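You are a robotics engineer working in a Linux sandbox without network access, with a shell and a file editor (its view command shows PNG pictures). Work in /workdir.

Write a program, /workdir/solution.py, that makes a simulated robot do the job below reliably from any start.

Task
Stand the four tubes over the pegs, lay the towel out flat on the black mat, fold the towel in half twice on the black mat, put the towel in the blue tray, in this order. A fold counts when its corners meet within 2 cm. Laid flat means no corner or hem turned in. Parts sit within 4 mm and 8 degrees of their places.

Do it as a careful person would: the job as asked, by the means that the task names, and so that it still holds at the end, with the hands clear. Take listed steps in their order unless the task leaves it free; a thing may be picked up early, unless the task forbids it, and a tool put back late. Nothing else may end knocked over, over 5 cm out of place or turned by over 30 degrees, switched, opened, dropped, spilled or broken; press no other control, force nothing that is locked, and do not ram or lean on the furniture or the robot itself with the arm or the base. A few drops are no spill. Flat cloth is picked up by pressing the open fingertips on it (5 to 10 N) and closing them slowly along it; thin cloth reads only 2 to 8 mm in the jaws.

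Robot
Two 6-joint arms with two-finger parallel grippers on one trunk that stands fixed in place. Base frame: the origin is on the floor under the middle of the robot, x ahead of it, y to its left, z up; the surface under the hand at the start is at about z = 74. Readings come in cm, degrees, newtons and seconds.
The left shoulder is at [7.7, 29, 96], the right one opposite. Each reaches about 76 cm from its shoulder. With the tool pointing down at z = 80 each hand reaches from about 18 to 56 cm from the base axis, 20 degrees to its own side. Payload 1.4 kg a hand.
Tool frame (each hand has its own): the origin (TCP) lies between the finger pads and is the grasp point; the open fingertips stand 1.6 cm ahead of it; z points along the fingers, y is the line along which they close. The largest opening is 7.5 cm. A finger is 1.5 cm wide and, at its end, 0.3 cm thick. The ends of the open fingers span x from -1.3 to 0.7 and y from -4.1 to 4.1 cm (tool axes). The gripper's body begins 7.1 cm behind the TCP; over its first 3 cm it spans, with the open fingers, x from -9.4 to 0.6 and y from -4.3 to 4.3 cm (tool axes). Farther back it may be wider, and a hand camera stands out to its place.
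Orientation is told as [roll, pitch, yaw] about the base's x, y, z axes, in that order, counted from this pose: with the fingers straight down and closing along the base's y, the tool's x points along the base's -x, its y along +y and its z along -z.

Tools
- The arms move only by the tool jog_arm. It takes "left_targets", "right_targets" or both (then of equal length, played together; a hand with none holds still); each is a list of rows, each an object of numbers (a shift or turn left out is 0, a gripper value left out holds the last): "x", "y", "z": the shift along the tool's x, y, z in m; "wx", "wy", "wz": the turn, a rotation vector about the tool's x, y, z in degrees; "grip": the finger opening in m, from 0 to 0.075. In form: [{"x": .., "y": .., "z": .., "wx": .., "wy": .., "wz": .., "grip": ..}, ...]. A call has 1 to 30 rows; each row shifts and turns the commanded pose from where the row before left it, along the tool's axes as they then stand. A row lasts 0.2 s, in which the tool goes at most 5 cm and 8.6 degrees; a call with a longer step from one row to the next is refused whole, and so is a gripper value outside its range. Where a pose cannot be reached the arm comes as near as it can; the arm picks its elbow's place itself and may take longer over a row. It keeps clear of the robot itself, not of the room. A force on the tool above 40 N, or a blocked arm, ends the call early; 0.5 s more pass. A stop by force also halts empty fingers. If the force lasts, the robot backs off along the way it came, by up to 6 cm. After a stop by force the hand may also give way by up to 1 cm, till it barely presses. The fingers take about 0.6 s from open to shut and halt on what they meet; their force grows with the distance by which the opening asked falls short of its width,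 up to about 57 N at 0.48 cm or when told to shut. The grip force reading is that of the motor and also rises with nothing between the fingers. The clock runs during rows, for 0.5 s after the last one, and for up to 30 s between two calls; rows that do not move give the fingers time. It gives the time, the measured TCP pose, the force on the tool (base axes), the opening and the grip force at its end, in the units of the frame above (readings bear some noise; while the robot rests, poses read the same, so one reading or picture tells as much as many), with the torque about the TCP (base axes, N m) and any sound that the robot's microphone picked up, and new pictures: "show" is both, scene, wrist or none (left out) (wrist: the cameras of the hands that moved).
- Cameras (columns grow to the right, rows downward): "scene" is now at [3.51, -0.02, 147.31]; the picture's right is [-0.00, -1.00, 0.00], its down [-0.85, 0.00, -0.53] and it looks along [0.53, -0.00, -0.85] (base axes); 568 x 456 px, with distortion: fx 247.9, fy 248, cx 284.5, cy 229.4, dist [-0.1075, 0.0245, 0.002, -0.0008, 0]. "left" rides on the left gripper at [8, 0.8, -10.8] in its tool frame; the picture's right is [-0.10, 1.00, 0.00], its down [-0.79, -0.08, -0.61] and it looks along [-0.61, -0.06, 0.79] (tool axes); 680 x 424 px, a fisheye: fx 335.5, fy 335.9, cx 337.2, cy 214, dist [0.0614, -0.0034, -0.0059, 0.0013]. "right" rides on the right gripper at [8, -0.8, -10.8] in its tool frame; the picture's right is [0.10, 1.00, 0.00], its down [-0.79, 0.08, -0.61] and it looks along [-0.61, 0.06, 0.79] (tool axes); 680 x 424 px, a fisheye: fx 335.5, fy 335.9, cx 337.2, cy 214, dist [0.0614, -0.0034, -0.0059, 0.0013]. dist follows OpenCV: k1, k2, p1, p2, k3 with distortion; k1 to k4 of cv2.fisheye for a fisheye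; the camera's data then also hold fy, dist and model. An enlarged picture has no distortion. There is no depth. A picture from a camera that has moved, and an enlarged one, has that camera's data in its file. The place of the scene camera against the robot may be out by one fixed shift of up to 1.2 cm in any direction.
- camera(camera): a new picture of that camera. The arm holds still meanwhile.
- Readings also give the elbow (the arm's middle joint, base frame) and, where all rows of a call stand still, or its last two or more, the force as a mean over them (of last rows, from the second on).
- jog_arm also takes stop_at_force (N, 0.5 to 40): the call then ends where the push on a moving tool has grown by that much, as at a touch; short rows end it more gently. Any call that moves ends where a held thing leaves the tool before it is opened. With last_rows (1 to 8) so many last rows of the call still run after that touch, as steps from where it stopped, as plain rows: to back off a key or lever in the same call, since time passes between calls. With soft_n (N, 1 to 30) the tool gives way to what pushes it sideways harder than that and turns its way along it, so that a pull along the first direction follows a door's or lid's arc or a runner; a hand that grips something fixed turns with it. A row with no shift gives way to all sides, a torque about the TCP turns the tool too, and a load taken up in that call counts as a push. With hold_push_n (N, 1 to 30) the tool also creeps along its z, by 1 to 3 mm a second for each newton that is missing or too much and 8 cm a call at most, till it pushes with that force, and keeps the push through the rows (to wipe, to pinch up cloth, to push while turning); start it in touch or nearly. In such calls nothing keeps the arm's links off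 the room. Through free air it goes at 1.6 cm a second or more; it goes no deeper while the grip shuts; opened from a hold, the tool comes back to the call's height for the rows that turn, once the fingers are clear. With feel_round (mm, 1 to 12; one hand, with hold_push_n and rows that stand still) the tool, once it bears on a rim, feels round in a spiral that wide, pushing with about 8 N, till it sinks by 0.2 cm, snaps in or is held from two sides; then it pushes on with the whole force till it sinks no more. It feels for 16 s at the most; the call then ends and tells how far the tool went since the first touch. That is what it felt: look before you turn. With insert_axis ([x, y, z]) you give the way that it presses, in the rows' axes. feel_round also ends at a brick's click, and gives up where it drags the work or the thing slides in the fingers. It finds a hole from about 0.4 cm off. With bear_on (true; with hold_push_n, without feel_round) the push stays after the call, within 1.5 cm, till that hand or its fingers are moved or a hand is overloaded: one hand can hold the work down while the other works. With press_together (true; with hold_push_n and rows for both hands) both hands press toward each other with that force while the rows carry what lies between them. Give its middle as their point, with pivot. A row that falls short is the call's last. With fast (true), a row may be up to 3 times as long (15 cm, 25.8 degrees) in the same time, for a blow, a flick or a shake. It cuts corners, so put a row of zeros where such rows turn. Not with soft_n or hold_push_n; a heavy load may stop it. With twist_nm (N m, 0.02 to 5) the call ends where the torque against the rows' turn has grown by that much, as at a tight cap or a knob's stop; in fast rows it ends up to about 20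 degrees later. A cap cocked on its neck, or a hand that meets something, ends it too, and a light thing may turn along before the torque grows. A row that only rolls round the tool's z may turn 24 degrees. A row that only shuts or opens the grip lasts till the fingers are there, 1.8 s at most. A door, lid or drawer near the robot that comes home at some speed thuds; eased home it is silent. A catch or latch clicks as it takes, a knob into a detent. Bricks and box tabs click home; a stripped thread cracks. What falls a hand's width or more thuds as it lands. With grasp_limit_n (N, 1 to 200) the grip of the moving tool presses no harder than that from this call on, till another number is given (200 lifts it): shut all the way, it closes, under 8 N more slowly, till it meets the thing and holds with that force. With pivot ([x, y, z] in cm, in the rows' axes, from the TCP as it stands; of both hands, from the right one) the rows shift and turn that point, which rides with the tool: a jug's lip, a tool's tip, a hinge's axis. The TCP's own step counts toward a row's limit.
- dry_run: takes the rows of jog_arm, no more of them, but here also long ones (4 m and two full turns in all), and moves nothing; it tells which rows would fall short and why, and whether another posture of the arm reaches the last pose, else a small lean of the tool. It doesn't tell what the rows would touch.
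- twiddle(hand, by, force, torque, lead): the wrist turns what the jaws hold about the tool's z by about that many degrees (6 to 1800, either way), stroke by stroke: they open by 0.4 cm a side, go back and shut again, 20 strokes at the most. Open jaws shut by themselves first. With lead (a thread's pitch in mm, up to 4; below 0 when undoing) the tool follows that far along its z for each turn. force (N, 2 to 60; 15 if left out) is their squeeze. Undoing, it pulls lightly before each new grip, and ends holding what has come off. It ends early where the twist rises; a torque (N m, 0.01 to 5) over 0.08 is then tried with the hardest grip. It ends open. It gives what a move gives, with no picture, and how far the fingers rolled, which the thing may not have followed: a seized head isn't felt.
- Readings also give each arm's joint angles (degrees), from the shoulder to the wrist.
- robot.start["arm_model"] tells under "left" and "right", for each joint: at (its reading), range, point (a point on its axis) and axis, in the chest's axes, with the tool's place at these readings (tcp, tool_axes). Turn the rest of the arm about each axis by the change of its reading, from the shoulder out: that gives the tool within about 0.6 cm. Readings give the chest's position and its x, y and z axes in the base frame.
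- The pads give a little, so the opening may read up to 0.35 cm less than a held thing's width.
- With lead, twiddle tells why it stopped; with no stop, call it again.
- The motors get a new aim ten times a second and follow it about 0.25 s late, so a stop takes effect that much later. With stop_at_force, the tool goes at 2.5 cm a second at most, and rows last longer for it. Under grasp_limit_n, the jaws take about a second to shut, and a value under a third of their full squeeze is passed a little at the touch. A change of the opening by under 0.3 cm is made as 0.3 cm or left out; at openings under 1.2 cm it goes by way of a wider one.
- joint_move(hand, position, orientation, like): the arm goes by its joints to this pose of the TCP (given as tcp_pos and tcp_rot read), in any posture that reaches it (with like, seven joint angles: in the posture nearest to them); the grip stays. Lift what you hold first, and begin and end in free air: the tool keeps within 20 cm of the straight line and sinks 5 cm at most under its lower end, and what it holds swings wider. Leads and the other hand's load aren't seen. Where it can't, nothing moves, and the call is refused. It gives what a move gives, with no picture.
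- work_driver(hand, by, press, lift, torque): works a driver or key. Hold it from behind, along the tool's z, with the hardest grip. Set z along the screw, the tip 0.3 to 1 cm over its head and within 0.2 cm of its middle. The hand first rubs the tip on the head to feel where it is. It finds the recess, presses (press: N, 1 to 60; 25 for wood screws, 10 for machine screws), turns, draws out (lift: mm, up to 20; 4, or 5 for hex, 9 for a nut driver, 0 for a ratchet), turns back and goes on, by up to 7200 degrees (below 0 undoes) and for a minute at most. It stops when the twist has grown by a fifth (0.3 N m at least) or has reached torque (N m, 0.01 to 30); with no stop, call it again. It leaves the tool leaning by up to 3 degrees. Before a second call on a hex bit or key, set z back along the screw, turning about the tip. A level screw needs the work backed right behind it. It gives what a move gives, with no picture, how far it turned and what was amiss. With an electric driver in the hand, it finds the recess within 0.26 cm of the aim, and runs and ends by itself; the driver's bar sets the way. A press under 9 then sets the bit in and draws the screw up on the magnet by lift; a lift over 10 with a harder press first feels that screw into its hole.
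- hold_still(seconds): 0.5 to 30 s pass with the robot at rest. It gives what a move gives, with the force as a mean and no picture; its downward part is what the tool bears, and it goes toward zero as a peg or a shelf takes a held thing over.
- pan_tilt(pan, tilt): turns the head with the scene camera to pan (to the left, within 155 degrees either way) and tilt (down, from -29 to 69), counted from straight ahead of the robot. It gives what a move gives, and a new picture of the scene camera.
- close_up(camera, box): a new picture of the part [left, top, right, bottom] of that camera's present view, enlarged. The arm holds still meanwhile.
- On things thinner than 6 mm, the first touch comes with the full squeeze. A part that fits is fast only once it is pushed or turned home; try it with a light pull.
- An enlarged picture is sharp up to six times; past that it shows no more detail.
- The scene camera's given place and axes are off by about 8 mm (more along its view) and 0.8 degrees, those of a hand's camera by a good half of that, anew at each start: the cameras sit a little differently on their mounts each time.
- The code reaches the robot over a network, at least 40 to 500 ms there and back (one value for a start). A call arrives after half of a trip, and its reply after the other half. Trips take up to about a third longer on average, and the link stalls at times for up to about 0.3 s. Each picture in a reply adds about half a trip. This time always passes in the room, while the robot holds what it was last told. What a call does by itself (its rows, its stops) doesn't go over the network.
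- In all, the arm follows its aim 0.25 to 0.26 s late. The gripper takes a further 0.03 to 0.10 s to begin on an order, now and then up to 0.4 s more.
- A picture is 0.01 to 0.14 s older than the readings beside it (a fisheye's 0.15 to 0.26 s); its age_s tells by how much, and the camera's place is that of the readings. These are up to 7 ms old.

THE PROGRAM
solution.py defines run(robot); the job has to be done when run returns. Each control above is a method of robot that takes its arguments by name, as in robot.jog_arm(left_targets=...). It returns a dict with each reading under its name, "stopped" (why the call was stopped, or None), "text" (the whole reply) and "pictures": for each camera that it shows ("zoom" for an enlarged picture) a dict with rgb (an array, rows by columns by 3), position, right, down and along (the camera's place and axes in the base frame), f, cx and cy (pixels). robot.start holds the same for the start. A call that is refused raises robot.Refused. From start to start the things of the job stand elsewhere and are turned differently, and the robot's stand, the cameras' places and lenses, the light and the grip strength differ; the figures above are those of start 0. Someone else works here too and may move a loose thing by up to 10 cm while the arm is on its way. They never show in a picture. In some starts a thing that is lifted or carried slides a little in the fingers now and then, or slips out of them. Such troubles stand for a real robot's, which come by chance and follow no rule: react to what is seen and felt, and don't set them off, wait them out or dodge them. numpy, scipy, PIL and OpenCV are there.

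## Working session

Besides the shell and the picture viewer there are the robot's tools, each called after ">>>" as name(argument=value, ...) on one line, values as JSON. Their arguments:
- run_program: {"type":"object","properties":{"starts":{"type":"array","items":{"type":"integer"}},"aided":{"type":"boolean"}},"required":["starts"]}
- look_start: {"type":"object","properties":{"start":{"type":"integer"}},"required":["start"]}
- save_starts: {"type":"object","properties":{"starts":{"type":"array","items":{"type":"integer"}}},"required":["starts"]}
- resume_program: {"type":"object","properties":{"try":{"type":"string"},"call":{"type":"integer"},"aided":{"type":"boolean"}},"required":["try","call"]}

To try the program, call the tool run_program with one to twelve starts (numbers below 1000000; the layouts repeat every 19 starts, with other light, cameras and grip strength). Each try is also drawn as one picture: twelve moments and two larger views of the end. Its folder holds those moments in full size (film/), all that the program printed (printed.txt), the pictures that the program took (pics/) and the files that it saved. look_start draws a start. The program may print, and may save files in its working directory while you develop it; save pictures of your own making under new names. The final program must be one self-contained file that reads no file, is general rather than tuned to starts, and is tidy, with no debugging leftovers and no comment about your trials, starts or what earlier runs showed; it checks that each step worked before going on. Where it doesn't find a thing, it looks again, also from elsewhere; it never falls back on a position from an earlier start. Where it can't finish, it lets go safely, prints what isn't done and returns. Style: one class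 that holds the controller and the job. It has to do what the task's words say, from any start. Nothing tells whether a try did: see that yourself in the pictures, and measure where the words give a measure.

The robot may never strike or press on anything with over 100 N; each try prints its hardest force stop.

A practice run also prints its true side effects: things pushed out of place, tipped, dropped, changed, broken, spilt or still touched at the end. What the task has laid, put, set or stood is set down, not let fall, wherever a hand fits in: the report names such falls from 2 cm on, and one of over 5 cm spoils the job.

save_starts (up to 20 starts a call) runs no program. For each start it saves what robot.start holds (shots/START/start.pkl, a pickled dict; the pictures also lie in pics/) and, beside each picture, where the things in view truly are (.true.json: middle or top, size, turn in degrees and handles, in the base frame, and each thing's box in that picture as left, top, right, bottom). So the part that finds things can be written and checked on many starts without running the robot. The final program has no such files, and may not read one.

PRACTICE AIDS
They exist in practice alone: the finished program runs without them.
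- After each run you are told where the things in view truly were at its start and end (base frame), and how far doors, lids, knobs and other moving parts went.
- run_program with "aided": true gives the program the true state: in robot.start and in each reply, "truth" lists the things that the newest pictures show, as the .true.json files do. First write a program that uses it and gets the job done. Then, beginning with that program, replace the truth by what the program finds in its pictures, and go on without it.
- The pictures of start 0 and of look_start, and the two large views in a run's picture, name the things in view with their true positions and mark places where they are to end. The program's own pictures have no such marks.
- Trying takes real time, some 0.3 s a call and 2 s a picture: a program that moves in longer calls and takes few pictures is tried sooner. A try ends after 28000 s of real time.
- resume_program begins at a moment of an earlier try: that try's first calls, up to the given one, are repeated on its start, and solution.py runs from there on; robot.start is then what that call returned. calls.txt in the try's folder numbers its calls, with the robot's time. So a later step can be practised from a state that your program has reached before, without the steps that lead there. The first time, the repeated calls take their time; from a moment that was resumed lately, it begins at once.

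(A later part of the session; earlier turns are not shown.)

```bash
cd /workdir; cat dev/r3.py dev/t63.py dev/recs.py; python3 dev/r3.py '141*' | cut -c1-220; python3 dev/t63.py '141*' release '' 5 2>&1 | tail -3
```

```text
import sys; sys.path.insert(0,'/workdir/dev')
from recs import *
RS=recs(sys.argv[1])
def pxy(L): return np.linalg.norm(L[:,None,:2]-L[:,:2],axis=2).max()
for n,d in RS:
    if 'flat' not in d: continue
    a=d['flat']; F=a['F']; P=a['P']
    print(f"== {n} bias",P.get('bias'),'near',f(F[0][:2]),f(F[1][:2]),'far',f(F[2][:2]),f(F[3][:2]),'miss',a['missing'])
    for t in ('fold1','fold11','fold12'):
        if t in d:
            b=d[t]; L=b['L']
            print(f"  {t:7}",'mv',f((L[3]-a['L'][3])[:2]),f((L[0]-a['L'][0])[:2]),'| err',f(L[2]-L[3]),f(L[1]-L[0]),'| off',f(b['off'][0][:2]),f(b['off'][1][:2]),round(b['area']))
    for t in ('release','mid','fold2','fold21','fold22','tray'):
        if t in d and d[t]['L'] is not None:
            b=d[t]; L=b['L']
            print(f"  {t:7}",*[f(L[i]-L[0]) for i in (1,2,3)],f'| {pxy(L):.1f} {pair(L):.1f} |',*(['L1-est',f((L[0]-F[1])[:2]),'off',f(b['off'][:2]),b['seen']] if 'off' in b else []),round(b['area']) if 'area' in b else '')
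exec(open('/workdir/dev/off.py').read())
from recs import *
pat,tags=sys.argv[1],sys.argv[2].split(','); sel=sys.argv[3].split(',') if len(sys.argv)>3 and sys.argv[3] else None; ims=[]
for n,d in recs(pat):
    if 'fold2' not in d or (sel and n not in sel): continue
    for t in tags:
        if t not in d: ims.append(np.zeros((400,400,3),np.uint8)); continue
        b=d[t]; v=view(b['run']+'/'+b['pic']); j=job(); CELL=0.04
        L=b['L'] if b['L'] is not None else d['tray']['L']; mid=L[0][:2]+[5.5,6]
        rgb,grid=j.plan_view(v,mid,(9,10),MAT_Z+0.7); im=np.clip(rgb[::-1,::-1,::-1]*(215/np.percentile(rgb,97)),0,255).astype(np.uint8).copy(); H,W=im.shape[:2]
        P=lambda p: ip((W-1-(p[1]-grid[0,0,1])/CELL,H-1-(p[0]-grid[0,0,0])/CELL))
        for k,p in enumerate(L):
            q=j.at_height(v,j.project(v,p),MAT_Z+0.7); cv2.circle(im,P(q),4,[(255,0,0),(0,255,0),(0,255,255),(255,0,255)][k],-1)
        cv2.putText(im,f'{n} {t}',(5,22),0,0.7,(0,255,255),2); ims.append(im)
mont('pics/m.png',int(sys.argv[4]) if len(sys.argv)>4 else 4,500,ims)
import sys,glob,json,re,numpy as np
def recs(pat):
    out=[]
    for r in sorted(glob.glob('/workdir/runs/'+pat)):
        d={}
        for l in open(r+'/log.txt'):
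            if ' REC ' in l:
                x=json.loads(l.split(' REC ')[1]); x={k:(np.array(v,float) if isinstance(v,list) else v) for k,v in x.items()}; x['run']=r; x['call']=int(l[1:].split()[0]); d.setdefault(x['round'],{})[x['tag']]=x
        out+=[(r.split('start')[1]+'.'+str(k),v) for k,v in d.items()]
    return out
f=lambda v:'('+','.join(f'{x:4.1f}' for x in v)+')' if v is not None else 'None'
def pair(L): return np.linalg.norm(L[:,None]-L,axis=2).max()
if __name__=='__main__':
  RS=recs(sys.argv[1]); what=sys.argv[2] if len(sys.argv)>2 else '12t'
  if '1' in what:
    print('fold1: short | base moved L,R | true err L, R | measured L,R (vs base est)')
    for n,d in RS:
        if 'fold1' not in d: continue
        a,b=d['flat'],d['fold1']; L=b['L']; F=a['F']
        print(f"{n:5}",b['P']['short'],'near',f(F[0][:2]),'mv',f((L[3]-a['L'][3])),f((L[0]-a['L'][0])),'| err',f(L[2]-L[3]),f(L[1]-L[0]),'| meas',*[f((b[k]-F[i])[:2]) if b[k] is not None else None for i,k in enumerate(('TL','TR'))],round(b['area']))
  if '2' in what:
    print('fold2: extra | L1 moved | L2-L1, L3-L1, L4-L1 | pair | meas')
    for n,d in RS:
        if 'fold2' not in d: continue
        a,b=d['fold1'],d['fold2']; L=b['L']
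        print(f"{n:5}",b['P']['extra'],'mv',f((L[0]-a['L'][0])[:2]),'|',*[f(L[i]-L[0]) for i in (1,2,3)],f'| {pair(L):.1f} | meas',f((b['T']-d['flat']['F'][1])[:2]) if b['T'] is not None else None,round(b['area']))
  if 't' in what:
    print('tray: deep | change of L2-L1, L3-L1, L4-L1 | pair | L1 in tray | fit err')
    for n,d in RS:
        if 'tray' not in d or d['tray']['L'] is None: continue
        a,b=d['fold2'],d['tray']; L=b['L']; A=a['L']; t=b['true']
        print(f"{n:5}",b['P']['deep'],'|',*[f(L[i]-L[0]-A[i]+A[0]) for i in (1,2,3)],f'| {pair(A):.1f}->{pair(L):.1f} |',*([f((L[0]-t[:3])),f((b['p']-t[:3])[:2]),round(b['yaw']-t[3])] if t is not None else []),round(b['area']))
== 144.0 bias -0.3 near (30.6,16.9) (30.6,-16.2) far (56.5,16.6) (55.3,-16.8) miss [-0.21  0.41  0.21 -0.21]
  fold1   mv ( 1.2, 0.8) (-0.2, 0.1) | err ( 0.5,-0.9, 0.7) ( 0.3, 0.6, 0.0) | off ( 1.0,-0.4) ( 0.3, 0.1) 427
  fold11  mv ( 1.2, 0.8) (-0.2, 0.1) | err (-0.4,-1.1, 1.1) ( 0.4, 0.6, 0.1) | off ( 0.0,-0.5) ( 0.3, 0.1) 418
  release ( 0.6,-0.3, 0.0) ( 3.4, 0.0,-0.2) ( 0.7, 1.5, 3.3) | 3.4 4.7 | 
  mid     ( 0.6,-0.3, 0.0) ( 3.3, 0.0,-0.2) ( 0.1,-0.2, 0.2) | 3.3 3.3 | 
  fold2   ( 0.5,-0.2, 0.0) ( 2.5, 0.2,-0.1) (-0.4, 0.5, 0.3) | 2.9 2.9 | L1-est (-0.1, 0.5) off ( 0.1, 0.7) 1.0 215
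  tray    ( 0.5,-0.1, 0.1) ( 2.8, 0.8,-0.1) (-1.3, 1.8,-0.3) | 4.2 4.2 | 228
== 144.1 bias 0.1 near (29.4,16.8) (28.0,-16.4) far (54.4,15.1) (53.3,-18.4) miss [0.03 0.19 0.52 0.13]
  fold1   mv ( 0.4, 0.4) ( 0.3, 0.1) | err ( 0.0,-1.6, 0.4) ( 0.5,-0.9, 0.0) | off ( 0.1,-0.4) (-0.0,-0.6) 428
  release ( 0.5,-1.0,-0.2) ( 1.2,-0.8,-0.4) ( 1.2,-0.4, 2.4) | 1.4 2.8 | 
  mid     ( 0.4,-1.1,-0.2) ( 0.8,-0.6,-0.2) ( 1.0,-0.8, 0.3) | 1.3 1.3 | 
  fold2   ( 0.4,-1.1,-0.2) ( 0.8,-1.0,-0.2) ( 0.3,-0.6, 0.6) | 1.3 1.3 | L1-est (-0.2, 0.5) off ( 0.5,-0.0) 1.0 224
== 145.0 bias 0.1 near (31.7,11.9) (29.2,-21.1) far (57.1, 9.0) (54.7,-23.9) miss [ 0.13  0.53  0.17 -0.24]
== 145.1 bias -0.3 near (31.4,12.6) (31.1,-20.9) far (57.0,11.2) (56.3,-21.9) miss [ 0.75  0.45  0.67 -0.47]
  fold1   mv (-0.6, 0.0) ( 0.0,-0.3) | err ( 0.9,-0.8, 0.4) (-0.1,-0.3, 0.5) | off ( 1.3,-0.9) (-0.3,-0.1) 443
  fold11  mv (-0.7, 0.0) ( 0.0,-0.3) | err (-0.5,-1.2, 0.5) (-0.1,-0.7, 0.4) | off (-0.1,-1.2) (-0.3,-0.4) 439
  release ( 0.1,-1.0, 0.1) ( 0.5, 0.3, 0.7) ( 1.9,-0.1, 1.5) | 2.0 2.4 | 
  mid     ( 0.1,-1.0, 0.0) ( 0.6, 0.7, 0.6) ( 1.9, 0.3, 1.3) | 2.2 2.6 | 
  fold2   ( 0.1,-1.0, 0.0) ( 0.6, 0.7, 0.4) ( 0.8, 1.2, 1.0) | 2.3 2.5 | L1-est (-0.2, 0.3) off ( 0.6, 1.3) 1.0 222
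  tray    ( 0.1,-0.9, 0.1) ( 0.4, 1.5, 0.5) ( 0.6, 1.8, 1.0) | 2.7 2.9 | 224
== 146.0 bias -0.3 near (31.0,19.2) (30.4,-13.9) far (56.8,18.3) (55.8,-14.9) miss [0.52 0.44 0.14 0.23]
  fold1   mv (-0.5, 0.2) (-0.1,-0.1) | err (-0.8,-1.0,-0.5) (-0.3,-0.6, 1.0) | off (-0.5,-0.7) (-0.9,-0.6) 455
  fold11  mv (-0.5, 0.2) (-0.1,-0.1) | err (-0.6,-1.0,-0.4) ( 0.5,-0.9, 0.8) | off (-0.4,-0.7) (-0.3,-0.7) 452
  release ( 0.3,-1.0, 0.3) (-0.2,-0.5, 1.3) ( 2.4,-0.4, 1.0) | 2.6 2.6 | 
  mid     ( 0.3,-1.0, 0.3) (-0.1,-0.4, 1.3) ( 2.1, 0.0, 1.2) | 2.2 2.4 | 
  fold2   ( 0.3,-1.1, 0.2) (-0.2,-0.6, 1.1) ( 1.9, 0.3, 0.8) | 2.3 2.3 | L1-est (-0.1, 0.5) off ( 0.0, 1.2) 1.0 235
  tray    ( 0.3,-1.0, 0.3) (-0.1, 0.4, 1.0) ( 0.5, 2.1, 1.0) | 3.1 3.2 | 240
== 146.1 bias 0.1 near (31.1,19.2) (32.1,-14.0) far (56.8,18.5) (57.8,-14.2) miss [0.74 0.07 0.45 0.34]
  fold1   mv (-1.0,-0.1) (-0.1, 0.0) | err (-0.8,-1.2,-0.2) ( 0.5,-0.2, 1.2) | off (-0.1,-0.7) (-0.3,-0.2) 437
  release (-0.3,-0.4, 0.1) (-0.2,-0.2, 0.9) ( 3.0, 0.1, 0.8) | 3.3 3.4 | 
  mid     (-0.3,-0.4, 0.1) (-0.2,-0.1, 1.1) ( 3.1, 0.7, 0.7) | 3.6 3.6 | 
  fold2   (-0.3,-0.4, 0.5) (-0.3,-0.2, 0.6) ( 1.5, 0.7, 0.8) | 2.1 2.1 | L1-est ( 0.0, 0.1) off ( 0.5, 1.3) 1.0 233
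  tray    (-0.3,-0.2, 0.5) (-0.4, 0.8, 0.8) ( 1.7, 2.0, 0.7) | 3.0 3.0 | 236
== 148.0 bias -0.3 near (30.3,17.5) (31.8,-15.0) far (55.8,18.4) (57.5,-14.8) miss [ 0.22  0.35  0.42 -0.25]
  fold1   mv (-0.2, 0.2) ( 0.0, 0.0) | err (-0.2, 0.8, 0.8) ( 0.3,-0.1, 0.9) | off ( 0.1, 0.3) (-0.2,-0.1) 416
  release (-0.6,-0.3, 0.7) ( 1.0,-1.0, 1.0) ( 1.0, 1.3, 1.3) | 2.3 2.3 | 
  mid     (-0.7,-0.3, 0.6) ( 0.9,-1.1, 1.0) ( 0.4, 1.2, 1.1) | 2.4 2.4 | 
  fold2   (-0.7,-0.4, 0.4) ( 0.8,-1.2, 0.7) ( 0.1, 1.5, 0.9) | 2.8 2.8 | L1-est ( 0.3,-0.2) off ( 0.2, 1.3) 1.0 212
  tray    (-0.5,-0.3, 1.5) ( 0.8,-0.9, 2.1) (-0.2, 0.9, 1.4) | 2.1 2.4 | 214
== 149.0 bias 0.1 near (29.4,19.9) (30.1,-13.7) far (54.7,19.2) (55.8,-14.0) miss [0.17 0.7  0.44 0.5 ]
  fold1   mv ( 0.0, 0.1) ( 0.3, 0.0) | err ( 0.0,-0.2, 0.4) (18.7, 8.4,-0.8) | off ( 1.0,-0.2) (-0.8, 0.2) 483
== 149.1 bias -0.3 near (29.4,18.9) (28.7,-14.2) far (55.3,17.9) (54.4,-15.4) miss [-0.07  0.56 -0.11 -0.27]
  fold1   mv (-0.1, 0.0) (-0.2,-0.3) | err ( 0.3,-0.3, 1.5) (-0.4,-0.7, 0.3) | off ( 0.1,-0.5) (-0.3,-0.7) 439
  release (-0.3,-1.1, 0.4) ( 4.8, 2.5,-0.1) ( 1.3, 2.9, 4.0) | 6.2 6.2 | 
  mid     (-0.3,-1.1, 0.4) ( 4.8, 2.5,-0.1) ( 0.7, 1.9, 3.2) | 6.2 6.2 | 
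  fold2   (-0.3,-1.2, 0.4) ( 4.4, 2.0, 0.0) (-0.4, 1.1, 1.9) | 5.6 5.6 | L1-est ( 0.1,-0.0) off (-0.1, 0.6) 1.0 215
  tray    (-1.4,-0.8, 0.5) ( 4.1,-1.3,-0.4) ( 1.3, 6.2, 0.4) | 8.1 8.1 | 230
== 150.0 bias -0.3 near (31.1,16.7) (31.6,-16.2) far (56.3,16.6) (56.5,-16.4) miss [-0.18  0.49  0.48 -0.14]
  fold1   mv (-0.4,-0.1) ( 0.8,-1.0) | err (-0.1,-0.5, 0.1) (-1.9,-0.1, 0.5) | off ( 0.0,-0.5) (-2.5,-0.4) 444
  fold11  mv (-0.4,-0.1) ( 0.9,-0.9) | err (-0.4,-1.2, 0.0) ( 1.7,-0.6, 0.4) | off (-0.2,-1.1) ( 0.8,-0.8) 427
  fold12  mv (-0.4,-0.1) ( 0.8,-0.9) | err (-0.4,-1.2, 0.0) ( 0.7,-0.6, 0.4) | off (-0.2,-1.1) (-0.0,-0.8) 430
  release ( 0.3,-0.7, 0.3) (-0.2,-1.7, 1.1) ( 0.5,-1.6, 1.9) | 1.7 2.5 | 
  mid     ( 0.3,-0.7, 0.3) (-0.1,-1.7, 1.1) ( 0.1,-0.9, 1.8) | 1.7 2.0 | 
  fold2   ( 0.3,-0.6, 0.2) (-0.1,-1.7, 0.4) (-0.2,-0.6, 1.1) | 1.7 1.7 | L1-est ( 0.6,-0.3) off ( 0.1,-0.2) 1.0 221
  tray    ( 0.1,-0.6, 0.2) (-0.2,-1.5, 0.7) (-0.8,-0.3, 1.5) | 1.5 1.7 | 215
== 151.0 bias 0.1 near (27.6,20.1) (29.4,-13.1) far (53.5,21.6) (55.6,-11.5) miss [ 0.51 -0.19  0.3   0.52]
  fold1   mv ( 0.2,-0.5) ( 1.7,-1.0) | err (-1.2,-0.2, 0.2) (-0.1, 0.6, 0.9) | off (-0.2,-0.1) (-0.9, 0.2) 448
  fold11  mv ( 0.2,-0.5) ( 1.7,-1.0) | err (-1.2,-0.2, 0.2) ( 1.2, 0.6, 1.2) | off (-0.2,-0.1) ( 0.0, 0.1) 445
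  release ( 0.7, 0.3, 0.2) (-1.2,-0.8, 0.0) ( 0.4, 2.0, 3.0) | 3.2 4.4 | 
  mid     ( 0.7, 0.2, 0.2) (-1.0,-1.0, 0.0) (-0.1, 1.2, 0.8) | 2.4 2.5 | 
  fold2   ( 0.7, 0.2, 0.2) (-1.0,-1.0, 0.0) (-0.5, 1.4, 0.6) | 2.5 2.5 | L1-est ( 1.7,-1.4) off (-1.9,-1.4) 0.73 232
  tray    ( 0.8, 0.1, 0.2) (-0.8,-1.4, 0.0) (-0.3, 0.9, 1.0) | 2.4 2.6 | 230
== 151.1 bias -0.3 near (28.6,19.4) (27.2,-14.1) far (53.6,17.5) (52.9,-15.9) miss [ 0.32  0.37  0.44 -0.28]
  fold1   mv ( 0.0, 0.3) ( 0.3,-0.2) | err ( 0.3,-0.3, 1.0) ( 2.0,-0.2, 0.1) | off ( 0.4,-0.5) ( 1.6, 0.2) 422
  fold11  mv ( 0.0, 0.3) ( 0.3,-0.2) | err ( 0.4,-0.4, 0.9) (-0.3, 0.1, 0.3) | off ( 0.4,-0.6) (-0.4, 0.2) 432
  release ( 0.0,-0.6, 0.3) ( 0.0, 0.1, 0.4) ( 2.0,-0.2, 0.7) | 2.0 2.1 | 
  mid     ( 0.0,-0.5, 0.2) ( 0.0, 0.3, 0.4) ( 2.0, 0.3, 0.5) | 2.2 2.2 | 
  fold2   ( 0.0,-0.6, 0.2) (-0.3, 0.0, 0.2) ( 0.9, 0.4, 0.7) | 1.3 1.4 | L1-est (-0.1, 0.5) off (-0.4, 0.7) 1.0 212
  tray    (-0.1,-0.4, 0.2) (-0.4, 0.3, 0.2) ( 0.5, 0.1, 0.8) | 0.9 1.1 | 197
== 152.0 bias -0.3 near (31.9,17.8) (31.8,-15.7) far (57.1,16.4) (57.0,-16.3) miss [ 0.22  0.79  0.6  -0.15]
  fold1   mv (-0.2, 0.1) (-0.4, 0.0) | err ( 0.6,-1.8, 0.7) ( 0.2,-0.9, 0.0) | off ( 0.7,-1.1) (-0.2,-0.3) 441
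  fold11  mv (-0.2, 0.1) (-0.3,-0.1) | err ( 0.4,-2.1, 1.0) ( 0.2,-0.8, 0.1) | off ( 0.3,-1.2) (-0.2,-0.3) 438
  release ( 0.2,-1.0, 0.1) ( 0.2,-0.2, 0.3) ( 0.6,-0.7, 1.5) | 1.0 1.8 | 
  mid     ( 0.1,-1.0, 0.2) ( 0.2,-0.1, 0.3) ( 0.3,-0.3, 1.5) | 1.0 1.6 | 
  fold2   (-0.0,-1.0, 0.0) ( 0.4,-0.2, 0.1) (-0.1,-0.2, 0.5) | 1.0 1.0 | L1-est (-0.2,-0.0) off ( 0.0,-0.3) 1.0 211
  tray    (-0.3,-0.5, 0.4) ( 0.0, 1.1, 0.2) (-1.2, 1.8, 0.5) | 2.5 2.5 | 216
== 153.0 bias 0.1 near (31.5,11.2) (29.3,-21.7) far (57.2, 9.2) (54.9,-23.8) miss [ 0.28  0.41 -0.09  0.36]
  fold1   mv (-0.1, 0.1) ( 0.0,-0.2) | err (-1.2,-0.2, 1.0) (-0.1,-1.5, 0.6) | off (-0.8,-0.4) (-0.5,-0.7) 434
  fold11  mv (-0.1, 0.2) ( 0.0,-0.2) | err (-0.4,-0.3, 1.0) ( 0.2,-1.4, 0.5) | off (-0.0,-0.2) (-0.3,-0.7) 436
  release (-0.3,-1.4, 0.0) ( 0.5,-1.5, 0.7) ( 0.9,-0.8, 1.2) | 1.6 1.8 | 
  mid     (-0.3,-1.3, 0.0) ( 0.2,-1.1, 0.7) ( 0.6, 0.8, 2.0) | 2.3 3.0 | 
  fold2   (-0.3,-1.3, 0.0) ( 0.2,-1.1, 0.7) ( 0.1, 0.7, 0.7) | 2.0 2.2 | L1-est (-0.1, 0.3) off (-0.2, 0.9) 1.0 216
  tray    (-0.4,-1.4, 0.1) ( 0.2,-1.1, 0.7) (-1.7, 2.8, 0.1) | 4.4 4.4 | 225
== 153.1 bias -0.3 near (30.9,12.1) (31.1,-21.2) far (56.5,11.2) (56.8,-21.9) miss [ 0.64  0.58  0.2  -0.3 ]
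  fold1   mv (-0.6, 0.1) ( 0.0,-0.5) | err (-0.2,-0.9, 1.2) (-0.1,-0.6, 0.2) | off (-0.5,-0.8) (-0.3,-0.6) 440
  fold11  mv (-0.6, 0.1) ( 0.0,-0.5) | err ( 0.2,-0.8, 1.1) (-0.1,-0.6, 0.1) | off (-0.1,-0.7) (-0.3,-0.6) 439
  release (-0.1,-0.5, 0.2) ( 0.6,-0.2, 0.4) ( 0.9, 0.1, 0.9) | 1.2 1.4 | 
  mid     (-0.1,-0.5, 0.2) ( 0.4, 0.2, 0.5) ( 0.4, 1.4, 0.7) | 2.0 2.0 | 
  fold2   (-0.1,-0.6, 0.2) ( 0.3, 0.3, 0.4) (-0.4, 2.2, 0.1) | 2.8 2.8 | L1-est ( 0.1,-0.1) off (-0.5, 2.1) 0.82 217
== 154.0 bias -0.3 near (32.6,17.5) (31.5,-15.6) far (58.3,15.5) (56.9,-17.1) miss [ 0.12  0.42  0.45 -0.07]
== 154.1 bias 0.1 near (31.9,17.9) (31.9,-15.5) far (57.4,16.9) (57.3,-16.1) miss [ 0.53  0.34  0.57 -0.43]
  fold1   mv ( 0.1, 0.2) ( 0.4,-0.1) | err (-0.2,-2.0, 0.5) ( 0.3,-0.6, 0.1) | off ( 0.3,-1.2) ( 0.4, 0.1) 462
  release ( 0.9,-0.9,-0.1) ( 0.1, 1.0,-0.1) ( 1.1, 1.3, 0.9) | 2.2 2.4 | 
  mid     ( 0.9,-0.9, 0.0) (-0.2, 1.1,-0.2) ( 1.1, 1.4, 0.8) | 2.3 2.4 | 
  fold2   ( 0.8,-0.9,-0.1) (-0.2, 1.0,-0.3) (-0.7, 2.0, 0.2) | 3.3 3.3 | L1-est ( 0.1, 0.1) off (-0.7, 2.2) 1.0 233
== 155.0 bias 0.1 near (30.0,16.2) (30.2,-17.1) far (55.4,15.7) (55.5,-17.5) miss [ 0.64  0.36  0.68 -0.19]
  fold1   mv ( 0.3, 0.6) (-0.2, 0.2) | err (-1.5,-1.6, 0.4) (-0.1,-0.6, 0.2) | off (-1.3,-0.8) (-0.5,-0.1) 431
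  fold11  mv ( 0.3, 0.6) (-0.2, 0.2) | err (-0.0,-1.2, 0.2) (-0.1,-0.6, 0.2) | off ( 0.1,-0.6) (-0.4,-0.1) 433
  release (-0.2,-0.9, 0.0) (-0.2,-0.9, 0.2) ( 1.4,-0.5, 0.8) | 1.7 1.8 | 
  mid     (-0.1,-0.9, 0.1) (-0.3,-0.7, 0.2) ( 1.5,-0.1, 0.8) | 1.9 2.0 | 
  fold2   (-0.1,-1.0, 0.1) (-0.3,-0.8, 0.2) ( 0.9, 0.5, 0.7) | 1.8 1.9 | L1-est (-0.2, 0.3) off ( 0.6,-0.0) 1.55 214
  tray    (-0.1,-0.5, 1.6) ( 0.0,-0.4, 1.6) ( 0.5, 0.8, 1.3) | 1.4 1.7 | 215
```

View /workdir/pics/m.png

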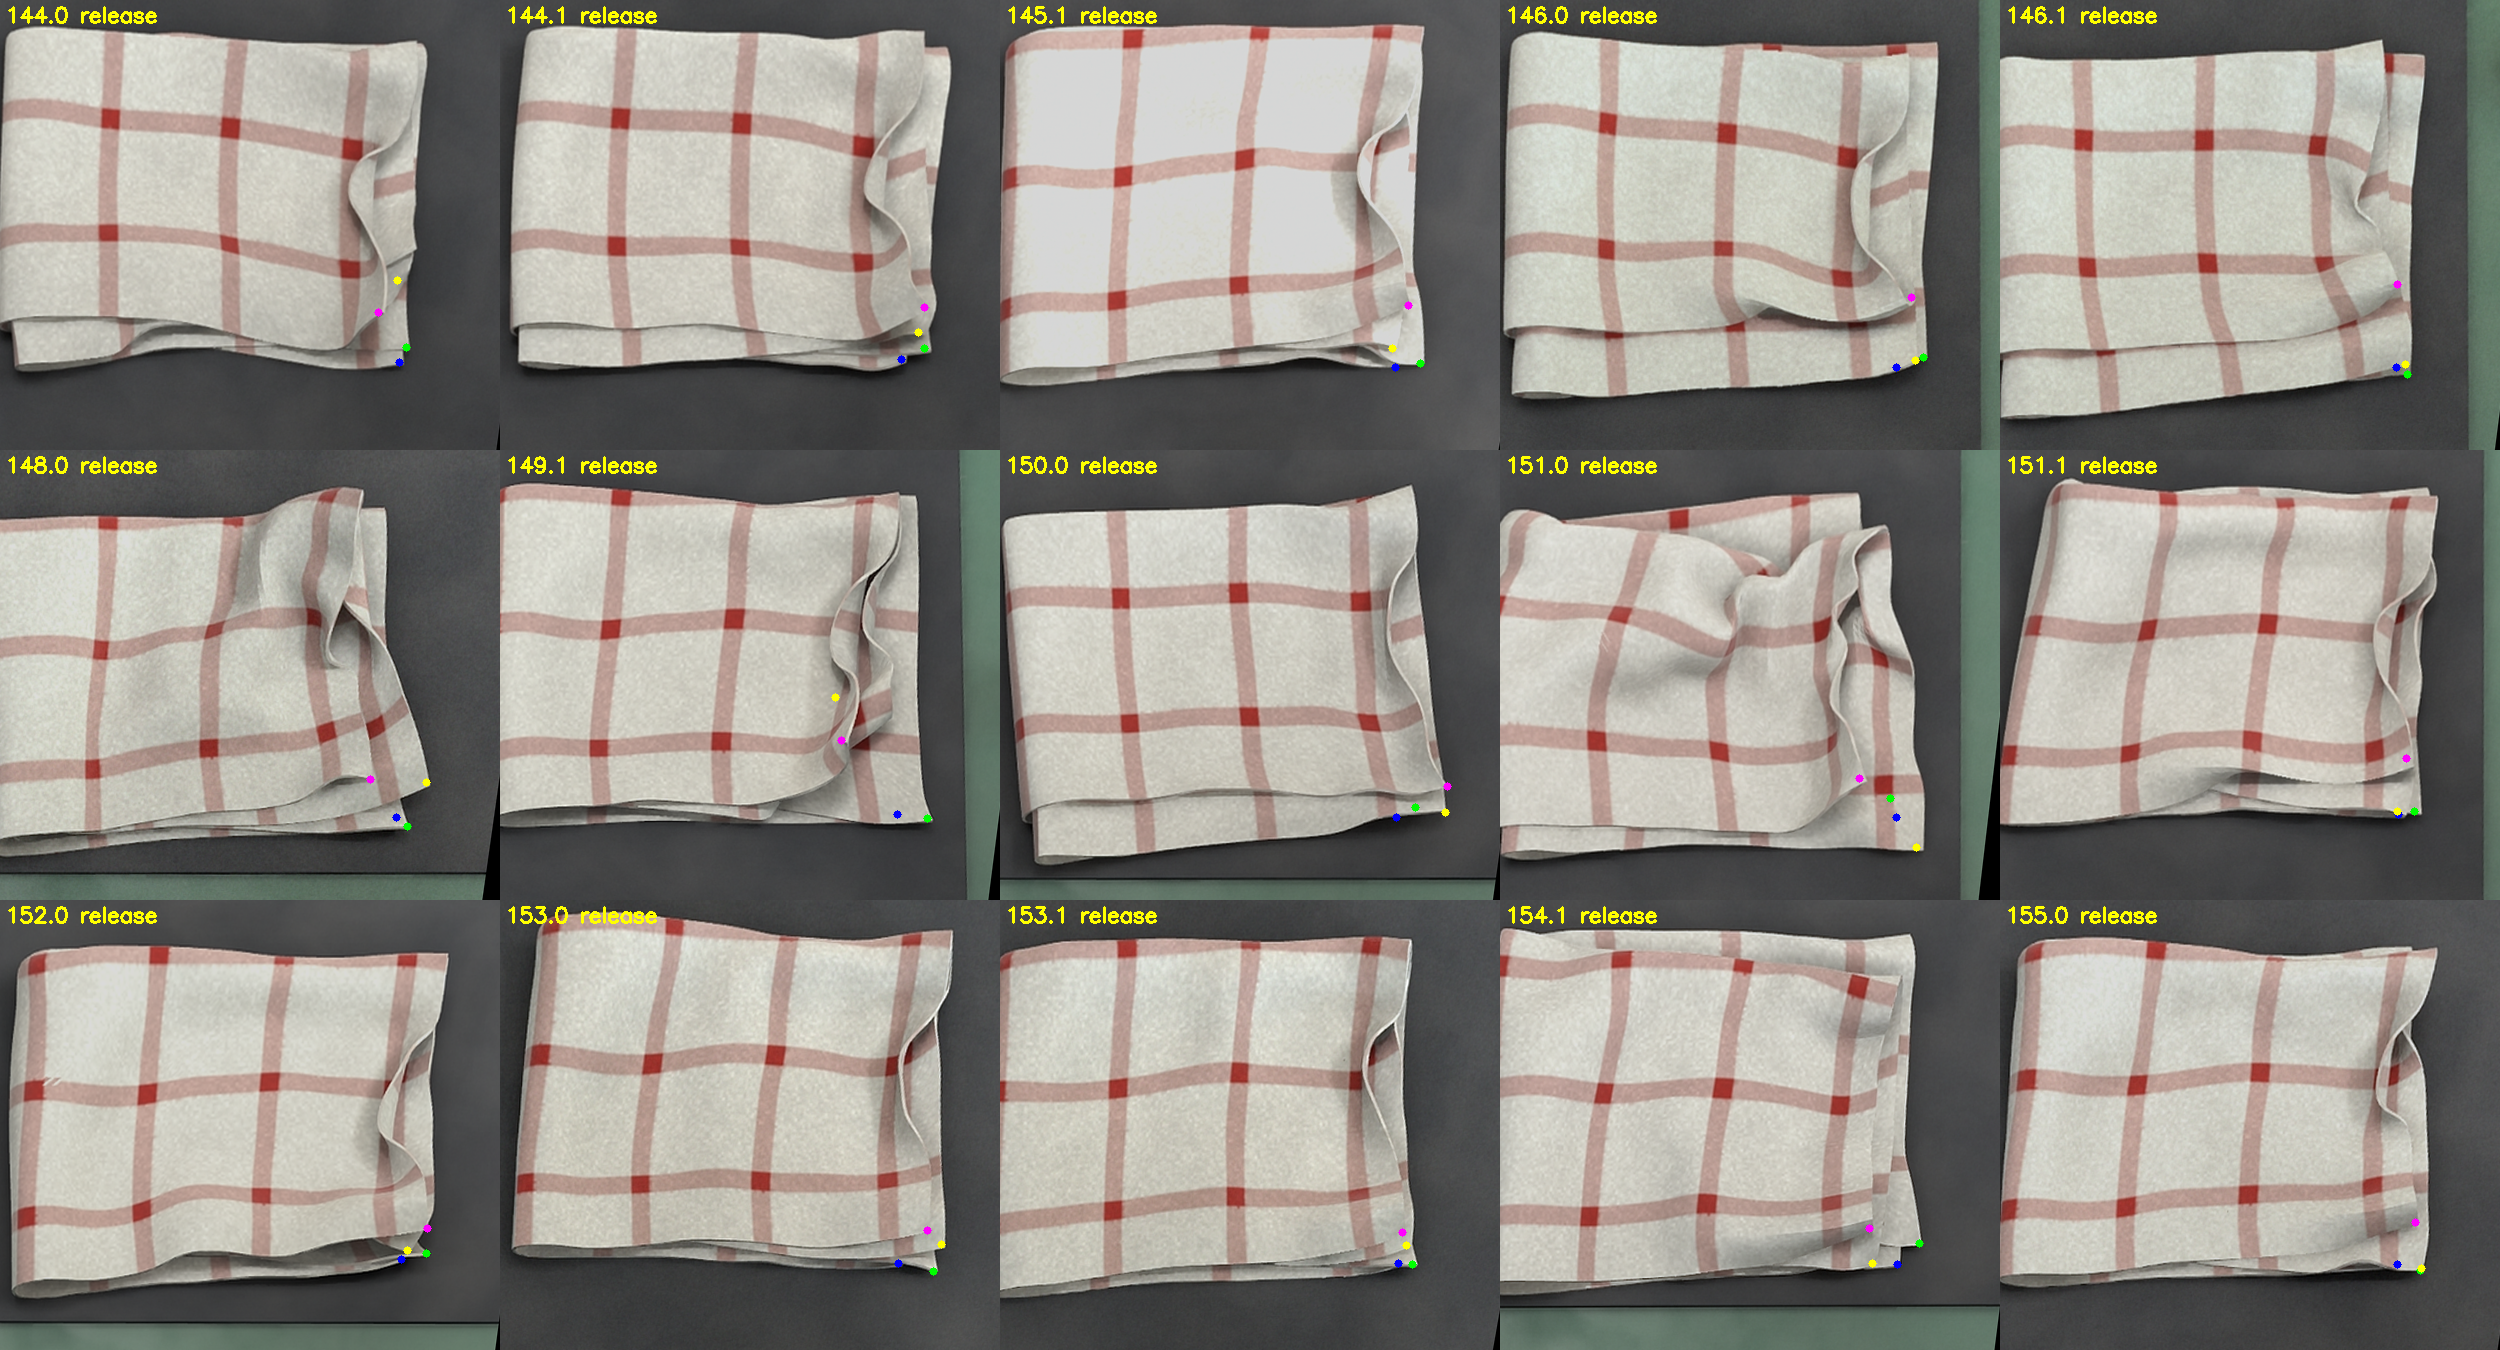

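```bash
cd /workdir; cat > solution.py <<'E'
import time
def run(robot):
    a = time.time()
    robot.hold_still(seconds=10)
    open('when.txt', 'w').write(f'{a % 10000:.1f} {time.time() % 10000:.1f}')
E
nproc; free -g | head -2
```

```text
2
               total        used        free      shared  buff/cache   available
Mem:               3           0           3           0           0           3
```

>>> run_program(starts=[1], aided=true)

```text
start 1: the program ran to its end; ended at 11 s after 1 calls; force stops 0; side effects: none; picture: runs/142_start1/film.png
truly, at the start (base frame, cm): peg drainer middle [68.2, -32.3, 76.5], turned -11.0 degrees; rinsed tube middle [46.2, -39.5, 77.3], turned 118.0 degrees; rinsed tube middle [52.4, -36.0, 77.3], turned 145.0 degrees; rinsed tube middle [30.0, -38.7, 77.3], turned -11.0 degrees; rinsed tube middle [38.3, -31.7, 77.3], turned 26.0 degrees; towel middle [61.9, 27.5, 75.9], its own corners [[57.2, 32.6, 77.2], [57.3, 18.4, 74.5], [70.6, 19.3, 74.5], [68.7, 36.3, 74.8]], 31% lying open; black mat top [43.0, -6.5, 74.3], turned -90.0 degrees; tray top [34.4, 28.4, 74.4], turned -92.0 degrees; blue tray middle [34.4, 28.4, 75.1], turned -92.0 degrees; low tub middle [62.4, 27.4, 76.0], turned -85.0 degrees
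truly, at the end (base frame, cm): peg drainer middle [68.2, -32.3, 76.5], turned -11.0 degrees; rinsed tube middle [46.2, -39.5, 77.3], turned 118.0 degrees; rinsed tube middle [52.4, -36.0, 77.3], turned 145.0 degrees; rinsed tube middle [30.0, -38.7, 77.3], turned -11.0 degrees; rinsed tube middle [38.3, -31.7, 77.3], turned 26.0 degrees; towel middle [61.9, 27.5, 75.9], its own corners [[57.2, 32.6, 77.2], [57.3, 18.4, 74.5], [70.6, 19.3, 74.5], [68.7, 36.3, 74.8]], 31% lying open; black mat top [43.0, -6.5, 74.3], turned -90.0 degrees; tray top [34.4, 28.4, 74.4], turned -92.0 degrees; blue tray middle [34.4, 28.4, 75.1], turned -92.0 degrees; low tub middle [62.4, 27.4, 76.0], turned -85.0 degrees
```

>>> run_program(starts=[3], aided=true)

```text
start 3: the program ran to its end; ended at 11 s after 1 calls; force stops 0; side effects: none; picture: runs/143_start3/film.png
truly, at the start (base frame, cm): peg drainer middle [62.3, -29.4, 76.5], turned 109.0 degrees; rinsed tube middle [26.5, -30.2, 77.3], turned -111.0 degrees; rinsed tube middle [50.4, -34.0, 77.3], turned -137.0 degrees; rinsed tube middle [28.7, -37.2, 77.3], turned -163.0 degrees; rinsed tube middle [37.0, -30.3, 77.3], turned -27.0 degrees; towel middle [59.8, 31.7, 75.9], its own corners [[55.1, 36.9, 77.2], [55.0, 22.7, 74.5], [68.4, 23.4, 74.5], [66.7, 40.4, 74.8]], 31% lying open; black mat top [43.0, -1.5, 74.3], turned -90.0 degrees; tray top [35.1, 34.4, 74.4], turned -94.0 degrees; blue tray middle [35.1, 34.4, 75.1], turned -94.0 degrees; low tub middle [60.2, 31.6, 76.0], turned -86.0 degrees
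truly, at the end (base frame, cm): peg drainer middle [62.3, -29.4, 76.5], turned 109.0 degrees; rinsed tube middle [26.5, -30.2, 77.3], turned -111.0 degrees; rinsed tube middle [50.4, -34.0, 77.3], turned -137.0 degrees; rinsed tube middle [28.7, -37.2, 77.3], turned -163.0 degrees; rinsed tube middle [37.0, -30.3, 77.3], turned -27.0 degrees; towel middle [59.8, 31.7, 75.9], its own corners [[55.1, 36.9, 77.2], [55.0, 22.7, 74.5], [68.4, 23.4, 74.5], [66.7, 40.4, 74.8]], 31% lying open; black mat top [43.0, -1.5, 74.3], turned -90.0 degrees; tray top [35.1, 34.4, 74.4], turned -94.0 degrees; blue tray middle [35.1, 34.4, 75.1], turned -94.0 degrees; low tub middle [60.2, 31.6, 76.0], turned -86.0 degrees
```

```bash
cd /workdir; for f in runs/14[23]_*/when.txt; do echo $f $(cat $f); done
```

```text
runs/142_start1/when.txt 4064.7 4068.6
runs/143_start3/when.txt 4093.5 4097.2
```

```bash
cd /workdir; python3 dev/t63.py '141*' tray,tray2 '' 6 2>&1 | tail -3; cat dev/t60.py
```

```text
from off import *
import re
from multiprocessing import Pool
def one(r):
    out=[]; j=job(r.split('/')[-1]); j.obstacles=list(j.obstacles.values()) if isinstance(j.obstacles,dict) else j.obstacles
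    for l in open(r+'/log.txt'):
        m=re.search(r'shot (\S+) see (\[\[.*\]\]) ([\d.]+)',l)
        if m and float(m[3])>0.95:
            v=view(r+'/'+m[1]); T=np.array(json.loads(m[2])); middle, half = j.mat[:2] + [3, 0], j.mat[3:] + [6, 2.5]
            plan=j.towel_plan(v,middle,half,MAT_Z+.3); t=j.spread(plan)
            s=f"{r[-3:]} {m[1][2:6]} open {m[3]:4} area {plan['area']/AREA:.3f} "
            if t:
                c=t['corners']; off=(np.abs((c[:, :2] - j.mat[:2]) @ j.about(2, j.mat[2])[:2, :2]) - j.mat[3:]).max(0)
                lean=(c[2:] - c[:2]).mean(0) @ j.unit((c[::2] - c[1::2]).sum(0)); o=np.linalg.norm(c[:,None]-T,axis=2).argmin(1)
                s+=f"mat {j.mat[:2].round(0)} off {off.round(1)} x {c[:,0].round(1)} ymid {c[:,1].mean()-j.home()[1]:4.1f} lean {lean:4.1f} missing {t['missing'].round(1)} z {(T[o,2]-MAT_Z).round(1)} {'P' if j.well_placed(t,0.2) else '-'}{'F' if j.lies_flat(t,0.2) else '-'}"
            else: s+=f'not spread {T[:,:2].tolist()}'
            out.append(s)
    return out
with Pool(6) as p:
    for o in p.map(one,sorted(glob.glob('runs/'+sys.argv[1]))): print('\n'.join(o))
```

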